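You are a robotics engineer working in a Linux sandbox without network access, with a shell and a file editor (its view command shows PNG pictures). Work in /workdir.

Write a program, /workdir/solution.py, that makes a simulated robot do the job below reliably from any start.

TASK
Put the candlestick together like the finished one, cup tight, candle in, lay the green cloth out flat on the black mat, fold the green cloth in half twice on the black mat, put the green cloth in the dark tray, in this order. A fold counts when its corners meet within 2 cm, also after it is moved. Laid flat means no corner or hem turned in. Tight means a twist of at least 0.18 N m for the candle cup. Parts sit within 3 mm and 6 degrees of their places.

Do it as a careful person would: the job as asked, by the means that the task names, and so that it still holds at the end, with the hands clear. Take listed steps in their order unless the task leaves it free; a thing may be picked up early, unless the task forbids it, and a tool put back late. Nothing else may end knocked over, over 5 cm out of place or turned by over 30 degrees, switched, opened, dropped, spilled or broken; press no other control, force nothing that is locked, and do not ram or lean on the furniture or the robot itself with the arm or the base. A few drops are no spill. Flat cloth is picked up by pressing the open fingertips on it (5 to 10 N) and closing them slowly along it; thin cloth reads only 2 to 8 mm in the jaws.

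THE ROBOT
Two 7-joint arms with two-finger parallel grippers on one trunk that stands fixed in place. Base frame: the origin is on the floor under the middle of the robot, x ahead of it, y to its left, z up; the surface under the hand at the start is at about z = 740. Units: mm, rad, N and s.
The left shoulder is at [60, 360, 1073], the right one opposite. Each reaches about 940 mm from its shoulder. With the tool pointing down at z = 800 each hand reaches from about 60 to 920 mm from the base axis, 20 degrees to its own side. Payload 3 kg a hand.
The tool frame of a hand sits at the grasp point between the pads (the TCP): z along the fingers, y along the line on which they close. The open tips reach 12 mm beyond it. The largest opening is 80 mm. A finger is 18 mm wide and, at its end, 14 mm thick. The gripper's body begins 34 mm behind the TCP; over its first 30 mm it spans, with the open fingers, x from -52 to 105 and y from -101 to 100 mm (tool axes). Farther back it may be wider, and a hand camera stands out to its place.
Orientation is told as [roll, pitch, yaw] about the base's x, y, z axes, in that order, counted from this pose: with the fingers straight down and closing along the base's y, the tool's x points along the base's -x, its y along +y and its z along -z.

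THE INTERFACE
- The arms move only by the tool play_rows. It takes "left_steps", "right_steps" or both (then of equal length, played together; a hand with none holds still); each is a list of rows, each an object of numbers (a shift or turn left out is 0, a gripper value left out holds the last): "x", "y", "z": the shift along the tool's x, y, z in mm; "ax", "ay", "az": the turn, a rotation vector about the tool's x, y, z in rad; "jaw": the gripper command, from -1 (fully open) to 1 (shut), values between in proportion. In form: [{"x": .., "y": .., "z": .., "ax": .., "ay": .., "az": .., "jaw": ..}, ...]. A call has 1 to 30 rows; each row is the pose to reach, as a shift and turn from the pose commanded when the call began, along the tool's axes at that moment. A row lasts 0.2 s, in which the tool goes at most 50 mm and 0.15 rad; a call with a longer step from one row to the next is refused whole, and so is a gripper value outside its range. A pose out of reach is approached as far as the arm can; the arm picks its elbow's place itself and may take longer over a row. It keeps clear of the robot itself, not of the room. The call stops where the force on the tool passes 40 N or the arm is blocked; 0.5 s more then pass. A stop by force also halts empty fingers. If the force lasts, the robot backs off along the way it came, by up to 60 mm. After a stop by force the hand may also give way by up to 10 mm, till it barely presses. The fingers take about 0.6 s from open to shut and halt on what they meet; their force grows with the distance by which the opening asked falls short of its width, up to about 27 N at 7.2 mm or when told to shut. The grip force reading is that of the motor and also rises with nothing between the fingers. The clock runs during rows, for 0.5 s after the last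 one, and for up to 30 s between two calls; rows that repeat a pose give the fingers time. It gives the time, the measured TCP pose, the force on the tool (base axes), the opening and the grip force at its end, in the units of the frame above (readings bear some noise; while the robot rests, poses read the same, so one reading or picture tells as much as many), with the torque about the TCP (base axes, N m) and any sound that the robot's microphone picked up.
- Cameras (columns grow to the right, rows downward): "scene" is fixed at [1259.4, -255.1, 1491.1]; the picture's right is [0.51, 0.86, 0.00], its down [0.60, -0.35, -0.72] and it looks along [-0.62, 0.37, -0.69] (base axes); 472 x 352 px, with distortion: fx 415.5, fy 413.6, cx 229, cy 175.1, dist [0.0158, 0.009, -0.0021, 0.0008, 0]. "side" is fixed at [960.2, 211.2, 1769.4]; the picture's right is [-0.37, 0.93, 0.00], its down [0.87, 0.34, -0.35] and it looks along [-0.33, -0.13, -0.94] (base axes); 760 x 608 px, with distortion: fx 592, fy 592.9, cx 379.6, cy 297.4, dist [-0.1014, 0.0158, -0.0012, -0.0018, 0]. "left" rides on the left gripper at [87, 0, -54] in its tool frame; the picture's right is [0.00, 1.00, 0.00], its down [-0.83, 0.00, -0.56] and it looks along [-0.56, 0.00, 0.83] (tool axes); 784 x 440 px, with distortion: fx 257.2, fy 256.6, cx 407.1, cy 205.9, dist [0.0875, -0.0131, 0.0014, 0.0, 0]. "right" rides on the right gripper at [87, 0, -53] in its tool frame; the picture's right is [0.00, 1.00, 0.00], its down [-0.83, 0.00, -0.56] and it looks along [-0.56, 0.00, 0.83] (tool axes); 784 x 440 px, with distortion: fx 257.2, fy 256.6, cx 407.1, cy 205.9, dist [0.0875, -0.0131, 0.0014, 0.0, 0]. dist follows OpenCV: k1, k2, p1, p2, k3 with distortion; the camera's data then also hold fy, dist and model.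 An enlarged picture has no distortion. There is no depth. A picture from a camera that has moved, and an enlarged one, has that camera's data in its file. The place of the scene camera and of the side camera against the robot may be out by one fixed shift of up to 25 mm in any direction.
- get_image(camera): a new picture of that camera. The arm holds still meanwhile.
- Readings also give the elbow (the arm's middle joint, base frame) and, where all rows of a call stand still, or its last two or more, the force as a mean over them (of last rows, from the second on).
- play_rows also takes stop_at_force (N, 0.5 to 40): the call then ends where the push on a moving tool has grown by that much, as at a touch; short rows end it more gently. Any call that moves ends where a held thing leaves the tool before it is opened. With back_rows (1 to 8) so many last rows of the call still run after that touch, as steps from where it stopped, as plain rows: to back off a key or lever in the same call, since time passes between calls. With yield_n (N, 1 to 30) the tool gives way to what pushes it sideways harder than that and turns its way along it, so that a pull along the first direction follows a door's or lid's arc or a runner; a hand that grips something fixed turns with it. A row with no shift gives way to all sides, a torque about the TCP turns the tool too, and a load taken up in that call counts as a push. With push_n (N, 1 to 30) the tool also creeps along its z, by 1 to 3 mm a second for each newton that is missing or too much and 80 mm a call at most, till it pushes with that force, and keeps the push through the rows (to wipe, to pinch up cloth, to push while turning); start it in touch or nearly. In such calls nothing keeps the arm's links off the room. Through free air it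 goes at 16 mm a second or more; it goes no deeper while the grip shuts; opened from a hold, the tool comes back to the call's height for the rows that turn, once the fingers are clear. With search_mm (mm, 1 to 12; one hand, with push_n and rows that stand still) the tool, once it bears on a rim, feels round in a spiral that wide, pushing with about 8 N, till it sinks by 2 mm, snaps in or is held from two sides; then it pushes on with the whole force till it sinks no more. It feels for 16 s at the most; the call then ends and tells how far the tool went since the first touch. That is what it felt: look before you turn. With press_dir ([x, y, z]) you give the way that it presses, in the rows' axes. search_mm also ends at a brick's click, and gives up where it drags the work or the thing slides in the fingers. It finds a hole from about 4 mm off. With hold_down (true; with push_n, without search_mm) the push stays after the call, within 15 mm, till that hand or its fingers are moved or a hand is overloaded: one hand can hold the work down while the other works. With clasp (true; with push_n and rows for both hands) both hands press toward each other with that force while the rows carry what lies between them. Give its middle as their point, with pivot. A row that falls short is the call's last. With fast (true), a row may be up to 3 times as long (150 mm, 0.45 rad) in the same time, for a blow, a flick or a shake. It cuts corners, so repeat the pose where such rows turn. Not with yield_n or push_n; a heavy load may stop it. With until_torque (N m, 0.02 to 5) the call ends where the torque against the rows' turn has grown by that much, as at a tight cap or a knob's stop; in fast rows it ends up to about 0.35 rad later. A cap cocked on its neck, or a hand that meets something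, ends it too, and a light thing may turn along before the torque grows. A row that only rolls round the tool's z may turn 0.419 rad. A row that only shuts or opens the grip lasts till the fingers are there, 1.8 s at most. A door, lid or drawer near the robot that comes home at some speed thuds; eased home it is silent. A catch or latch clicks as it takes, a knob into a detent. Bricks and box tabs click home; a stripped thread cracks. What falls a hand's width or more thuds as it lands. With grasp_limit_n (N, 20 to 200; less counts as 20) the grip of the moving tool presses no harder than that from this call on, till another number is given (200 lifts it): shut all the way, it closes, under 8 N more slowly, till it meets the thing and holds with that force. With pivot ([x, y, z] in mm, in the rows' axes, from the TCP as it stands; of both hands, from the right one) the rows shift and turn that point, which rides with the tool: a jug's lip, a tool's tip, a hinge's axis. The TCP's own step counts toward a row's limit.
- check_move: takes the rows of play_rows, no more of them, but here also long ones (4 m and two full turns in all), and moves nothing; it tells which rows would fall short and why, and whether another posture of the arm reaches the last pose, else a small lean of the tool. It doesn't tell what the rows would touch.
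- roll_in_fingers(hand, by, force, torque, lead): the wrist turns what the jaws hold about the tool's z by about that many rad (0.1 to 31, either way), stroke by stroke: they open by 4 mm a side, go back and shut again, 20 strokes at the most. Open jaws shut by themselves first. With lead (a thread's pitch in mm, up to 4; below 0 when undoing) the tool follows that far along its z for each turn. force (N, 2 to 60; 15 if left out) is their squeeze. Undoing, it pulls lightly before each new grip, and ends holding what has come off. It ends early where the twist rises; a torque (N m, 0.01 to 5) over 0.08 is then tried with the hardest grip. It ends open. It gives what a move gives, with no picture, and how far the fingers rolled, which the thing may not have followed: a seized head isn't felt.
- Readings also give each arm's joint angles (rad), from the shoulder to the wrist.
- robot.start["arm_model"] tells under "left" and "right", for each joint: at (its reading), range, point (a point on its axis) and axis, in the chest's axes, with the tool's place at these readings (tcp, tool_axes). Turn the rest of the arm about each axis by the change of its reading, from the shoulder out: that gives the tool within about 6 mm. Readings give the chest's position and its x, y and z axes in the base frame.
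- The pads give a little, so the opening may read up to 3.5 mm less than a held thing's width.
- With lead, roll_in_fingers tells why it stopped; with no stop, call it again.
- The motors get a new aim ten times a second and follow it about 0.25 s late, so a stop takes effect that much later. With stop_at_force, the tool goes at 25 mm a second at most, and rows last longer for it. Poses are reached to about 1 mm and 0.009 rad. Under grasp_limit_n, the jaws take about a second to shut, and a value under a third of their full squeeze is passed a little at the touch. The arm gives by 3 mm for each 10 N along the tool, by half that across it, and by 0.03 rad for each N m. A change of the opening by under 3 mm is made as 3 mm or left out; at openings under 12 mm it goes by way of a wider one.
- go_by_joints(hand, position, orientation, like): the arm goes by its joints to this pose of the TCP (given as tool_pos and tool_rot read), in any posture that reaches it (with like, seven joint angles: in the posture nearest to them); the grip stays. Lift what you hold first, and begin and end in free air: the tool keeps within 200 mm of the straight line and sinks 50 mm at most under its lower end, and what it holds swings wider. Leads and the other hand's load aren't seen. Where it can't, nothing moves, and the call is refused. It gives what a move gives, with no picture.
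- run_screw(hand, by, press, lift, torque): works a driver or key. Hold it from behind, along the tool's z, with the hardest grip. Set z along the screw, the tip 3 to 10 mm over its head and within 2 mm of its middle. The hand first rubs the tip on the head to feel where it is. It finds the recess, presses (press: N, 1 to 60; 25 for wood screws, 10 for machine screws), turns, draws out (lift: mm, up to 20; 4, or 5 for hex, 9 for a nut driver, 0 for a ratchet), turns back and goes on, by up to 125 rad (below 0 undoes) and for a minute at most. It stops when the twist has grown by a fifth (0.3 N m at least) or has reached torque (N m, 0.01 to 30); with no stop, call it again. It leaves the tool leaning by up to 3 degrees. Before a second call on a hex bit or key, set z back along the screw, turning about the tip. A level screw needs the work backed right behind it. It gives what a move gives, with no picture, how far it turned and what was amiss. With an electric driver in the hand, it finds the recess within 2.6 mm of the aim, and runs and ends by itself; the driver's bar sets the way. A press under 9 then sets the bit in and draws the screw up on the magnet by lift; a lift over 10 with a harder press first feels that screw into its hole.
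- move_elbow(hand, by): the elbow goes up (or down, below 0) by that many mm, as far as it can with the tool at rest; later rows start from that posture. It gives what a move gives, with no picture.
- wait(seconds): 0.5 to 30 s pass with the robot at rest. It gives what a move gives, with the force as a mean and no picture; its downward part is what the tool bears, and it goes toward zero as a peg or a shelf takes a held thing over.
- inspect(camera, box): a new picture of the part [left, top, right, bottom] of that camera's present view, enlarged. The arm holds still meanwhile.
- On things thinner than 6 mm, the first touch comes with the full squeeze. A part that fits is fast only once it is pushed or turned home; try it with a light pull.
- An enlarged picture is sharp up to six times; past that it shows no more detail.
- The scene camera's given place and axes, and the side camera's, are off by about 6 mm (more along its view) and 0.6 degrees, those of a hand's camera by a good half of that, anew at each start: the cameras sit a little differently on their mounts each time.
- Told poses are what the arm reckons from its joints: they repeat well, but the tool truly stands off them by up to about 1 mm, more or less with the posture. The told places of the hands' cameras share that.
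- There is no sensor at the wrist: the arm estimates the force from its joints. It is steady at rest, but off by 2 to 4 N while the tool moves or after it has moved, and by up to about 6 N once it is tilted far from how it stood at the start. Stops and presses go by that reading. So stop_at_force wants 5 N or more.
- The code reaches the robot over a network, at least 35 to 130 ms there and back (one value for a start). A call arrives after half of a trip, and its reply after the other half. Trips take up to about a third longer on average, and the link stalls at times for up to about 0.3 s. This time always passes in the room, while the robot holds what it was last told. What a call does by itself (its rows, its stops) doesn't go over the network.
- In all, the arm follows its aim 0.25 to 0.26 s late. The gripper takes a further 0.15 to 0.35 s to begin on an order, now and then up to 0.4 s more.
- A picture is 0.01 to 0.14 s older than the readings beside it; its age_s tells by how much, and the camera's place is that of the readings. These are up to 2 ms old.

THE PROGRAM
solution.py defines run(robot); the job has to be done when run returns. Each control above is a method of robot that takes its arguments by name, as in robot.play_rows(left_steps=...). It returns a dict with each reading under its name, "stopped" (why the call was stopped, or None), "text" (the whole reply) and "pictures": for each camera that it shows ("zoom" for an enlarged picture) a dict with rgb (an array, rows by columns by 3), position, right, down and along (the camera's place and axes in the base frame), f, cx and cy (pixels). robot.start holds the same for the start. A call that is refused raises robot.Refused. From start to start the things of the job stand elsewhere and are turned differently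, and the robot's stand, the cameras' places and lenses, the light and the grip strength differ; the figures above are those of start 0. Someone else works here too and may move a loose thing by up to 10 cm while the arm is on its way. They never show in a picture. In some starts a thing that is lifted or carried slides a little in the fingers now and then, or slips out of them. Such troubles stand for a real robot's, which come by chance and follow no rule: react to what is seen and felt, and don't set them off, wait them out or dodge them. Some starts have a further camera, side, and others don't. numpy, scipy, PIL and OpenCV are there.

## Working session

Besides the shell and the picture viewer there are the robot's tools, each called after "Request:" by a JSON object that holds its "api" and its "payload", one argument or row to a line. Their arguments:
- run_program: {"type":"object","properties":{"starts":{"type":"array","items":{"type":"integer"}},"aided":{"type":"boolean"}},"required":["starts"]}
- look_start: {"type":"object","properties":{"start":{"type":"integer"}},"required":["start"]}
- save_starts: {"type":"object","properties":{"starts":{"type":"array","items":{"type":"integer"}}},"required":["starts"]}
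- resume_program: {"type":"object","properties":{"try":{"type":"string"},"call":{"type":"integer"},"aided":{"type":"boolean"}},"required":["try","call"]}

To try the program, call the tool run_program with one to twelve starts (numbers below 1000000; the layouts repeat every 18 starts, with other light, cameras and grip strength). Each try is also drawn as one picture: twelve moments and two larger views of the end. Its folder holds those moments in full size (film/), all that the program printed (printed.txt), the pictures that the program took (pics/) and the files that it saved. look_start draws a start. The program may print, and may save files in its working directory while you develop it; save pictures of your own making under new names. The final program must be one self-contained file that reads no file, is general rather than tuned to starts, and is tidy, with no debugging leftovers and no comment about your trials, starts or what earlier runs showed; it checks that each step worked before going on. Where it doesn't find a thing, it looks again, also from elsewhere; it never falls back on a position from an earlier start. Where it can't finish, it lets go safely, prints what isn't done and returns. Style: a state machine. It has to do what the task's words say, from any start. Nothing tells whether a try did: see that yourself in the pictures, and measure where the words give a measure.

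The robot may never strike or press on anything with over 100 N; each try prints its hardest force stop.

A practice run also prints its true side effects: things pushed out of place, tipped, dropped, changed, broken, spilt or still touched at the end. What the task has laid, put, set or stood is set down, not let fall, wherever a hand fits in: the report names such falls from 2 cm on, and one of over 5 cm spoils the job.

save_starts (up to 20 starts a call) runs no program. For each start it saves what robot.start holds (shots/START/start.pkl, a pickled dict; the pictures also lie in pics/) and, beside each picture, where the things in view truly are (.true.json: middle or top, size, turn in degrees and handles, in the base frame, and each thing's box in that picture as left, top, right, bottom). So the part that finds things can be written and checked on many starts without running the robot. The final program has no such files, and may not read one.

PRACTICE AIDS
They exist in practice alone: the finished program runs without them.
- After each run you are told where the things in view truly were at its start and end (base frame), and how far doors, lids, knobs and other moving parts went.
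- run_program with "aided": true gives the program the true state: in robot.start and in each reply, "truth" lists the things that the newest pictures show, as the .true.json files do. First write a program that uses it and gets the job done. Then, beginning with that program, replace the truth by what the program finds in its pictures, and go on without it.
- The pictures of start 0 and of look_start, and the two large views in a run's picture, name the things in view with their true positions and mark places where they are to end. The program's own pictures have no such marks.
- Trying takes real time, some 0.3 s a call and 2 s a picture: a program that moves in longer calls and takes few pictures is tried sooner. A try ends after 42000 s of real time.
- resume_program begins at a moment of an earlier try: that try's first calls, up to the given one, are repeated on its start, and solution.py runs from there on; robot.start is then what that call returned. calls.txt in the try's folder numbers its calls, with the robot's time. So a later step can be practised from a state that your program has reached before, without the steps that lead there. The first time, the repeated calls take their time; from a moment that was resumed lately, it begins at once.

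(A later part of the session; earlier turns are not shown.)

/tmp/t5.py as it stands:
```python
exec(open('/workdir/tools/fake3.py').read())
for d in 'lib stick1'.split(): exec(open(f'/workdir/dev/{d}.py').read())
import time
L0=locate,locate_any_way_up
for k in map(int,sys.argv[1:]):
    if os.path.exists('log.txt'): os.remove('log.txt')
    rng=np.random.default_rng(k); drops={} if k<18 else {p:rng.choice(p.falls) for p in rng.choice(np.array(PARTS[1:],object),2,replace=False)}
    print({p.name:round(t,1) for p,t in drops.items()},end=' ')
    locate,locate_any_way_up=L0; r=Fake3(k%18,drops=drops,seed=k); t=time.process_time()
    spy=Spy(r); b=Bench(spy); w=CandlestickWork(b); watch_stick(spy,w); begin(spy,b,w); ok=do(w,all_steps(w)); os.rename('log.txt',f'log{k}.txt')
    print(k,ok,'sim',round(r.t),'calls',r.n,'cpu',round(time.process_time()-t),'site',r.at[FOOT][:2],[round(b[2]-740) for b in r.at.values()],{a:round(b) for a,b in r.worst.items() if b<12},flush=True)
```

```bash
cd /workdir; ls; wc -l src/*.py dev/*.py tools/*.py; ls /tmp/w /tmp/t5.py 2>&1 | head
```

```text
dev
pics
runs
shots
solution.py
src
start0
tools
view
    39 src/00_head.py
   290 src/10_geometry.py
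   189 src/20_arms.py
   260 src/30_table.py
   201 src/40_parts.py
   205 src/50_bench.py
   481 src/60_candlestick.py
   408 src/70_cloth.py
   105 dev/bench1.py
   138 dev/cloth1.py
    49 dev/cloth2.py
    27 dev/dbg.py
    30 dev/lib.py
    35 dev/pinch1.py
    38 dev/stick1.py
    35 dev/stick2.py
     5 tools/build.py
    25 tools/cam.py
     4 tools/dry_cloth2.py
    17 tools/dry_cloth4.py
    14 tools/dry_grasps.py
    11 tools/dry_stick.py
    36 tools/fake.py
    68 tools/fake2.py
    64 tools/fake3.py
    14 tools/grasps.py
    36 tools/head0.py
    76 tools/head1.py
    22 tools/hems.py
    10 tools/lg.py
    17 tools/mont.py
    44 tools/off.py
     8 tools/pick.py
    20 tools/reach.py
    18 tools/seq.py
     8 tools/tops.py
    15 tools/truth.py
  3062 total
/tmp/t5.py

/tmp/w:
log0.txt
log18.txt
log19.txt
log2.txt
log20.txt
log25.txt
log26.txt
```

```bash
cd /workdir; cat src/00_head.py src/10_geometry.py src/20_arms.py
```

```text
"""Put a candlestick together, then spread, fold and put away a cloth.

Lengths are in mm, angles in rad, all in the robot's base frame.  The file holds, in this order: poses and
cameras, the arms, seeing the table, keeping clear of things, the candlestick, the cloth, and the state machine.
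"""
import dataclasses
import functools
import itertools
import math
from dataclasses import dataclass

import cv2
import numpy as np
from scipy import ndimage
from scipy.optimize import least_squares, linear_sum_assignment
from scipy.spatial import ConvexHull, KDTree
from scipy.spatial.transform import Rotation
from scipy.stats import siegelslopes

HANDS = ("left", "right")
SHOULDER = {"left": np.array([60.0, 360.0, 1073.0]), "right": np.array([60.0, -360.0, 1073.0])}
YAW_RANGE = {"left": (-3.35, 1.80), "right": (-1.80, 3.35)}  # about the way from the shoulder to the hand
ARM_SPAN = 719.0  # shoulder to wrist, stretched out
UPPER_ARM, FOREARM = 327.0, 393.0
WRIST_BACK, WRIST_ASIDE = 207.0, 88.0  # the wrist joint, from the TCP
TIP = 12.0  # the fingertips reach this far beyond the TCP
TABLE_GUESS = 740.0
MAT_THICKNESS = 2.0
TRAY_RIM, TRAY_FLOOR = 25.0, 5.0
CLOTH_SIDE, STRIPE_PITCH, STRIPE_WIDTH = 292.0, 48.7, 9.5
UP = np.array([0.0, 0.0, 1.0])
SQUARE = np.array([[-1.0, -1.0, 0.0], [1.0, -1.0, 0.0], [1.0, 1.0, 0.0], [-1.0, 1.0, 0.0]])
FINGERS_DOWN = np.diag([-1.0, 1.0, -1.0])


class Setback(Exception):
    """A step did not work; the state machine looks again and tries anew."""


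# ---------------------------------------------------------------------------------------------------------------
# Poses and cameras
# ---------------------------------------------------------------------------------------------------------------

def norm(v):
    return float(np.linalg.norm(v))


def unit(v):
    return np.asarray(v, float) / max(norm(v), 1e-9)


def way(angle):
    return np.array([math.cos(angle), math.sin(angle)])


def angle_of(v):
    return math.atan2(v[1], v[0])


def wrap(angle, period=2 * math.pi):
    return (angle + period / 2) % period - period / 2


def left_of(v):
    return np.array([-v[1], v[0]])


def at(xy, z):
    """Points of the plane, put at a height."""
    xy = np.asarray(xy, float)[..., :2]
    return np.concatenate([xy, np.broadcast_to(np.asarray(z, float)[..., None], xy.shape[:-1] + (1,))], -1)


def lean_turn(lean):
    return Rotation.from_rotvec([lean[1], -lean[0], 0.0]).as_matrix()


class Pose:
    """A tool pose: the TCP, the yaw (not wrapped) and the lean, a level vector toward which the fingers point."""

    def __init__(self, point, yaw=0.0, lean=(0.0, 0.0)):
        self.point = np.array(point, float)
        self.yaw = float(yaw)
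        self.lean = np.array(lean, float)
        self.axes = lean_turn(self.lean) @ Rotation.from_euler("z", self.yaw).as_matrix() @ FINGERS_DOWN

    @classmethod
    def from_axes(cls, point, axes, yaw_near):
        lean = unit(axes[:2, 2]) * math.atan2(norm(axes[:2, 2]), -axes[2, 2])
        upright = lean_turn(lean).T @ axes @ FINGERS_DOWN
        return cls(point, yaw_near + wrap(angle_of(upright[:2, 0]) - yaw_near), lean)

    def to(self, point):
        return Pose(point, self.yaw, self.lean)

    def moved(self, shift):
        return self.to(self.point + shift)

    def at_height(self, z):
        return self.to(at(self.point, z))

    def turned(self, angle):
        return Pose(self.point, self.yaw + angle, self.lean)

    def swung(self, angle):
        """Turned about the vertical, lean and all."""
        return Pose(self.point, self.yaw + angle, norm(self.lean) * way(angle_of(self.lean) + angle))

    def blend(self, other, share):
        pairs = ((self.point, other.point), (self.yaw, other.yaw), (self.lean, other.lean))
        return Pose(*(a + share * (b - a) for a, b in pairs))

    def angle_to(self, other):
        return abs(other.yaw - self.yaw) + norm(other.lean - self.lean)

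    def place(self, points):
        """Tool coordinates to base coordinates."""
        return self.point + np.asarray(points) @ self.axes.T


def heading(hand, point):
    return angle_of(np.asarray(point)[:2] - SHOULDER[hand][:2])


def wrist_of(hand, pose):
    along = pose.axes[:, 2]
    back = pose.point - WRIST_BACK * along
    home = SHOULDER[hand] - back
    return back + WRIST_ASIDE * unit(home - (home @ along) * along)


def reach_left(hand, pose):
    """How much farther the arm could stretch in this pose."""
    return ARM_SPAN - norm(wrist_of(hand, pose) - SHOULDER[hand])


def yaw_allowed(hand, pose):
    low, high = YAW_RANGE[hand]
    return low <= pose.yaw - heading(hand, pose.point) <= high


def drawn_in(hand, pose, spare=4.0):
    """The pose, moved level toward the shoulder as far as the reach demands."""
    inward = at(-3.0 * way(heading(hand, pose.point)), 0.0)
    nearer = (pose.moved(count * inward) for count in range(100))
    return next((pose for pose in nearer if reach_left(hand, pose) >= spare), pose)


def within_reach(hand, point, yaw, spare=8.0, most=0.7):
    """The pose at this point that leans outward no more than the reach demands, or None."""
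    for tilt in np.arange(0.0, most + 1e-6, 0.025):
        pose = Pose(point, yaw, tilt * way(heading(hand, point)))
        if reach_left(hand, pose) >= spare:
            return pose
    return None


class View:
    """A picture with the camera that took it."""

    def __init__(self, picture, camera):
        self.camera = camera
        self.rgb = np.ascontiguousarray(picture["rgb"], np.uint8)
        self.told_position = np.array(picture["position"], float)
        told = np.array([picture["right"], picture["down"], picture["along"]], float).T
        self.told_axes = Rotation.from_matrix(told).as_matrix()
        self.focal = np.array([picture["f"], picture.get("fy", picture["f"])], float)
        self.middle = np.array([picture["cx"], picture["cy"]], float)
        self.dist = np.array(picture.get("dist", np.zeros(5)), float)
        self.size = np.array(self.rgb.shape[1::-1])
        self.hidden = np.zeros(self.rgb.shape[:2], np.uint8)
        self.correct(np.zeros(6))

    def hsv(self):
        """Hue (degrees, red in the middle of -60 to 300), saturation and value of each pixel."""
        smooth = cv2.GaussianBlur(self.rgb.astype(np.float32) / 255, (0, 0), 0.8)
        hue, saturation, value = cv2.split(cv2.cvtColor(smooth, cv2.COLOR_RGB2HSV))
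        return (hue + 60) % 360 - 60, saturation, value

    def tint(self):
        """Green over red, blue over green and the green itself, each as a share of the table top's."""
        red, green, blue = cv2.split(cv2.GaussianBlur(self.rgb.astype(np.float32), (0, 0), 0.7) + 2.0)
        maps = green / red, blue / green, green
        wood = (np.abs(maps[0] - 0.86) < 0.1) & (np.abs(maps[1] - 0.76) < 0.14) & (red > 60)
        usual = [np.median(values[wood]) for values in maps] if wood.mean() > 0.05 else (0.86, 0.76, 120.0)
        return tuple(values / level for values, level in zip(maps, usual))

    def paint(self, mask, points, value=1):
        """Draw a convex solid into a mask of this picture."""
        pixels = self.project(points)
        pixels = pixels[pixels[:, 0] > -1e4]
        if len(pixels) > 2:
            cv2.fillConvexPoly(mask, cv2.convexHull(np.round(pixels * 16).astype(np.int32)), value, shift=4)
        return mask

    def correct(self, error):
        """Allow for the camera's seat on its mount: a shift and a turn, in the camera's axes."""
        self.position = self.told_position + self.told_axes @ error[:3]
        self.axes = self.told_axes @ Rotation.from_rotvec(error[3:]).as_matrix()
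        return self

    def project(self, points):
        """Pixels of points; those behind or far beside the camera land outside the picture."""
        local = (np.asarray(points, float) - self.position) @ self.axes
        depth = np.maximum(local[..., 2], 1e-3)
        x, y = local[..., 0] / depth, local[..., 1] / depth
        r2 = x * x + y * y
        k1, k2, p1, p2, k3 = self.dist
        gain = 1 + r2 * (k1 + r2 * (k2 + r2 * k3))
        bent = np.stack([x * gain + 2 * p1 * x * y + p2 * (r2 + 2 * x * x),
                         y * gain + p1 * (r2 + 2 * y * y) + 2 * p2 * x * y], -1)
        return np.where((r2 < 4.0)[..., None], bent * self.focal + self.middle, -1e4)

    def sees(self, points, border=2.0):
        """Which points lie in the picture and not behind a hand."""
        pixels = self.project(points)
        inside = np.all((pixels >= border) & (pixels <= self.size - 1 - border), -1)
        index = np.clip(pixels, 0, self.size - 1).astype(int)
        return inside & (self.hidden[index[..., 1], index[..., 0]] == 0)

    def on_plane(self, pixels, z):
        """Where the rays through these pixels meet the level plane at z."""
        flat = (np.asarray(pixels, float).reshape(-1, 1, 2) - self.middle) / self.focal
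        flat = cv2.undistortPoints(flat, np.eye(3), self.dist).reshape(-1, 2)
        rays = at(flat, 1.0) @ self.axes.T
        return self.position + rays * ((z - self.position[2]) / np.minimum(rays[:, 2], -1e-3))[:, None]

    def sample(self, points, image=None):
        """The picture's values (or those of a map made from it) at a 2-D array of points."""
        pixels = self.project(points).astype(np.float32)
        image = self.rgb if image is None else np.asarray(image, np.float32)
        return cv2.remap(image, pixels[..., 0], pixels[..., 1], cv2.INTER_LINEAR)


class Grid:
    """A patch of the table as an array: rows along x, columns along y."""

    def __init__(self, low, high, cell):
        self.low, self.cell = np.array(low, float), cell
        steps = [np.arange(a, b, cell) for a, b in zip(low, high)]
        self.xy = np.stack(np.meshgrid(*steps, indexing="ij"), -1)
        self.shape = self.xy.shape[:2]

    def lookup(self, array, points, outside=0):
        index = np.round((np.asarray(points)[..., :2] - self.low) / self.cell).astype(int)
        inside = np.all((index >= 0) & (index < self.shape), -1)
        index = np.clip(index, 0, np.array(self.shape) - 1)
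        return np.where(inside, array[index[..., 0], index[..., 1]], outside)

    def outline(self, mask):
        """The points round the largest patch of a mask, anticlockwise from above."""
        contours, _ = cv2.findContours(mask.astype(np.uint8), cv2.RETR_EXTERNAL, cv2.CHAIN_APPROX_NONE)
        contour = max(contours, key=cv2.contourArea)[:, 0, ::-1].astype(np.float32)
        turning = 1 if cv2.contourArea(contour, oriented=True) > 0 else -1
        return self.low + contour[::turning].astype(float) * self.cell


@dataclass
class Rectangle:
    """A level rectangle whose first axis is the one nearest to the base's x."""
    centre: np.ndarray
    size: np.ndarray
    yaw: float

    @classmethod
    def around(cls, points):
        centre, size, degrees = cv2.minAreaRect(np.asarray(points, np.float32))
        yaw = wrap(math.radians(degrees), math.pi / 2)
        swapped = abs(wrap(math.radians(degrees) - yaw, math.pi)) > 1.0
        return cls(np.array(centre), np.array(size[::-1] if swapped else size), yaw)

    @property
    def axes(self):
        return np.array([way(self.yaw), left_of(way(self.yaw))])

    def place(self, local):
        return self.centre + np.asarray(local, float) @ self.axes

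    def local(self, points):
        return (np.asarray(points, float)[..., :2] - self.centre) @ self.axes.T

    def corners(self):
        """Near right, far right, far left, near left."""
        return self.place(np.array([[-1, -1], [1, -1], [1, 1], [-1, 1]]) * self.size / 2)

    def outside(self, points):
        """How far points lie outside (below 0: inside)."""
        return np.max(np.abs(self.local(points)) - self.size / 2, -1)


def box_corners(x, y, z):
    return np.array(list(itertools.product(x, y, z)), float)


def hand_solids(opening):
    """A hand as convex solids, each given by its corners in the tool frame; the fingers come first."""
    half = opening / 2
    finger = np.r_[box_corners((-10, 10), (half, half + 14), (-8, TIP)),
                   box_corners((-11, 11), (half + 4, half + 29), (-34, -24))]
    ring = np.array([way(angle) for angle in np.linspace(0, 2 * math.pi, 10, endpoint=False)])
    return [finger, finger * [1, -1, 1],
            box_corners((-22, 22), (-101, 101), (-100, -34)),
            box_corners((-52, -22), (-16, 16), (-78, -43)),
            box_corners((72, 105), (-15, 15), (-78, -44)),
            box_corners((22, 80), (-8, 8), (-100, -72)),
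            box_corners((-25, 25), (0, 92), (-145, -110)),
            np.r_[at(46 * ring, -100), at(55 * ring, -210)]]


@functools.cache
def hand_skin(opening):
    """Points all over each solid of a hand."""
    return [filled(corners, 9.0) for corners in hand_solids(opening)]


def filled(corners, spacing):
    """Points all over a convex solid."""
    hull = ConvexHull(corners)
    points = [corners]
    for a, b, c in corners[hull.simplices]:
        count = math.ceil(max(norm(b - a), norm(c - a), norm(c - b)) / spacing)
        shares = np.array([(i, j) for i in range(count + 1) for j in range(count + 1 - i)]) / count
        points.append(a + shares @ np.array([b - a, c - a]))
    points = np.concatenate(points)
    return points[np.unique(np.round(points / (0.7 * spacing)), axis=0, return_index=True)[1]]


# ---------------------------------------------------------------------------------------------------------------
# The arms
# ---------------------------------------------------------------------------------------------------------------

class Arms:
    """Moves the hands through poses given in the base frame, and takes pictures."""

    ROWS_PER_CALL = 30
    TURN_PER_ROW = 0.135
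    ROLL_PER_ROW = 0.38

    def __init__(self, robot):
        self.robot = robot
        self.reading = robot.start
        self.fell_short = False
        self.camera_error = {hand: np.zeros(6) for hand in HANDS}
        self.aim = {hand: self.pose(hand) for hand in HANDS}
        self.unsure = dict.fromkeys(HANDS, False)

    def pose(self, hand):
        """The measured pose; the last joint tells how far the wrist is wound up."""
        point = self.reading[hand + "_tool_pos"]
        axes = Rotation.from_euler("xyz", self.reading[hand + "_tool_rot"]).as_matrix() @ FINGERS_DOWN
        wound = self.reading[hand + "_joint angles"][6]
        return Pose.from_axes(point, axes, heading(hand, point) + (wound if hand == "left" else -wound))

    def width(self, hand):
        return self.reading[hand + "_width"]

    def force(self, hand):
        return np.array(self.reading[hand + "_ft_force"], float)

    def twist(self, hand):
        return self.reading[hand + "_torque"][2]

    def row(self, hand, pose, width):
        start = self.aim[hand]
        shift = start.axes.T @ (pose.point - start.point)
        turn = Rotation.from_matrix(start.axes.T @ pose.axes).as_rotvec()
        if norm(pose.lean - start.lean) < 1e-9:
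            turn = np.array([0.0, 0.0, start.yaw - pose.yaw])
        elif abs(pose.yaw - start.yaw) > math.pi:
            turn *= 1 - 2 * math.pi / norm(turn)
        row = dict(zip(("x", "y", "z", "ax", "ay", "az"), map(float, np.r_[shift, turn])))
        if width is not None:
            row["jaw"] = float(np.clip(1 - width / 40, -1, 1))
        return row

    def play(self, poses, widths=None, **options):
        """One call: for each hand a list of poses, one to a row, and maybe one of openings.  Tells why it stopped."""
        steps = {hand + "_steps": [self.row(hand, pose, widths[hand][i] if widths else None)
                                   for i, pose in enumerate(rows)] for hand, rows in poses.items()}
        before = dict(self.aim)
        self.reading = self.robot.play_rows(**steps, **options)
        stopped = self.reading["stopped"]
        self.fell_short = "out of reach" in self.reading["text"]
        for hand, rows in poses.items():
            self.track_aim(hand, [before[hand]] + rows, stopped, "push_n" in options)
        return stopped

    def track_aim(self, hand, rows, stopped, pushed):
        """Rows count from the commanded pose, which is not told: follow it from the rows and the readings.

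        A push leaves it deeper than the hand is; by how much shows after the next move through free air."""
        measured = self.pose(hand)
        free = norm(self.force(hand)) < 7.0
        if stopped or pushed or self.fell_short:
            self.aim[hand], self.unsure[hand] = measured, pushed and not stopped
        elif self.unsure[hand] and free and norm(rows[-1].point - rows[0].point) > 10.0:
            self.aim[hand], self.unsure[hand] = measured, False
        else:
            astray = norm(measured.point - rows[-1].point) > 4.0 or rows[-1].angle_to(measured) > 0.05
            self.aim[hand] = rows[-1].blend(measured, free * (0.6 if astray else 0.25))

    def follow(self, paths, step=40.0, width=None, rest=0, **options):
        """Go through waypoints, both hands in step.  Tells why it stopped, or None."""
        rows = {hand: [] for hand in paths}
        here = {hand: self.aim[hand] for hand in paths}
        for leg in zip(*paths.values()):
            goals = dict(zip(paths, leg))
            count = max(self.rows_needed(here[hand], goals[hand], step) for hand in paths)
            for hand in paths:
                rows[hand] += [here[hand].blend(goals[hand], (i + 1) / count) for i in range(count)]
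            here = goals
        rows = {hand: poses + poses[-1:] * rest for hand, poses in rows.items()}
        total = len(next(iter(rows.values())))
        first = 0
        while first < total:
            last = self.end_of_call(rows, first, total)
            part = {hand: poses[first:last] for hand, poses in rows.items()}
            widths = None if width is None else {hand: [width] * (last - first) for hand in paths}
            if any(self.rows_needed(self.aim[hand], part[hand][0], 46.0, 0.148) > 1 for hand in paths):
                stopped = self.follow({hand: part[hand][:1] for hand in paths}, min(step, 30.0), width, **options)
                last = first + 1
            else:
                stopped = self.play(part, widths, **options)
            if stopped:
                return stopped
            first = last
        return None

    def rows_needed(self, start, goal, step, turn=TURN_PER_ROW):
        only_rolls = norm(goal.point - start.point) < 1e-6 and norm(goal.lean - start.lean) < 1e-9
        turns = start.angle_to(goal) / (self.ROLL_PER_ROW + 1e-6 if only_rolls else turn)
        return max(1, math.ceil(max(norm(goal.point - start.point) / step, turns) - 1e-6))

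    def end_of_call(self, rows, first, total):
        """A call takes 30 rows and well under half a turn."""
        last = first + 1
        while last < min(total, first + self.ROWS_PER_CALL) and all(
                self.aim[hand].angle_to(poses[last]) < 2.9 for hand, poses in rows.items()):
            last += 1
        return last

    def can_follow(self, paths):
        """Whether the robot reckons that it can go through these waypoints."""
        rows = {hand: [] for hand in paths}
        here = {hand: self.aim[hand] for hand in paths}
        for leg in zip(*paths.values()):
            goals = dict(zip(paths, leg))
            count = max(self.rows_needed(here[hand], goals[hand], 600.0, 1.2) for hand in paths)
            for hand in paths:
                rows[hand] += [self.row(hand, here[hand].blend(goals[hand], (i + 1) / count), None)
                               for i in range(count)]
            here = goals
        try:
            reply = self.robot.check_move(**{hand + "_steps": steps for hand, steps in rows.items()})
        except self.robot.Refused:
            return False
        return "would fall short" not in reply["text"]

    def move(self, hand, *poses, **options):
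        return self.follow({hand: poses}, **options)

    def roll(self, hand, angle, per_row=ROLL_PER_ROW, **options):
        """Turn a hand about its own axis, in one call."""
        count = max(1, math.ceil(abs(angle) / per_row))
        return self.play({hand: [self.aim[hand].turned(angle * (k + 1) / count) for k in range(count)]}, **options)

    def centre(self, hand, offset, xy):
        """Bring a point that rides with the tool over a place, going by the readings."""
        for _ in range(3):
            miss = xy - self.pose(hand).place(offset)[:2]
            if norm(miss) > 0.45:
                self.move(hand, self.aim[hand].moved(at(0.85 * miss, 0.0)))

    def jaws(self, width, *hands, **options):
        """Open or shut the jaws; a call that ends early, as when soft things give, is repeated."""
        for _ in range(4):
            if not self.play({hand: [self.aim[hand]] for hand in hands}, {hand: [width] for hand in hands}, **options):
                return

    def wait(self, seconds):
        self.reading = self.robot.wait(seconds=seconds)

    def view(self, picture, camera):
        view = View(picture, camera).correct(self.camera_error[camera])
        for hand in HANDS:
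            solids = hand_skin(4 * round(self.width(hand) / 4))
            for points in solids[:3] if hand == camera else solids:
                view.paint(view.hidden, self.pose(hand).place(points))
        margin = 2 * int(view.focal[0] / 60) + 1
        view.hidden = cv2.dilate(view.hidden, np.ones((margin, margin), np.uint8))
        return view

    def look(self, camera):
        return self.view(self.robot.get_image(camera=camera)["pictures"][camera], camera)

    def lens(self, hand):
        """The hand's camera as it stands now, without a new picture."""
        start = self.robot.start
        view = View(start["pictures"][hand], hand)
        axes = Rotation.from_euler("xyz", start[hand + "_tool_rot"]).as_matrix() @ FINGERS_DOWN
        pose = self.pose(hand)
        view.told_position = pose.place(axes.T @ (view.told_position - start[hand + "_tool_pos"]))
        view.told_axes = pose.axes @ axes.T @ view.told_axes
        return view.correct(self.camera_error[hand])

    def zoom(self, hand, points):
        """An enlarged picture from the hand's camera that takes in these points."""
        lens = self.lens(hand)
        pixels = np.clip(lens.project(points).reshape(-1, 2), 0, lens.size)
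        low, high = pixels.min(0), pixels.max(0)
        size = lens.size * np.clip(np.max((high - low) / lens.size), 1 / 6, 0.95)
        corner = np.clip((low + high - size) / 2, 0, lens.size - size)
        box = [int(v) for v in np.r_[corner, corner + size]]
        return self.view(self.robot.inspect(camera=hand, box=box)["pictures"]["zoom"], hand)
```

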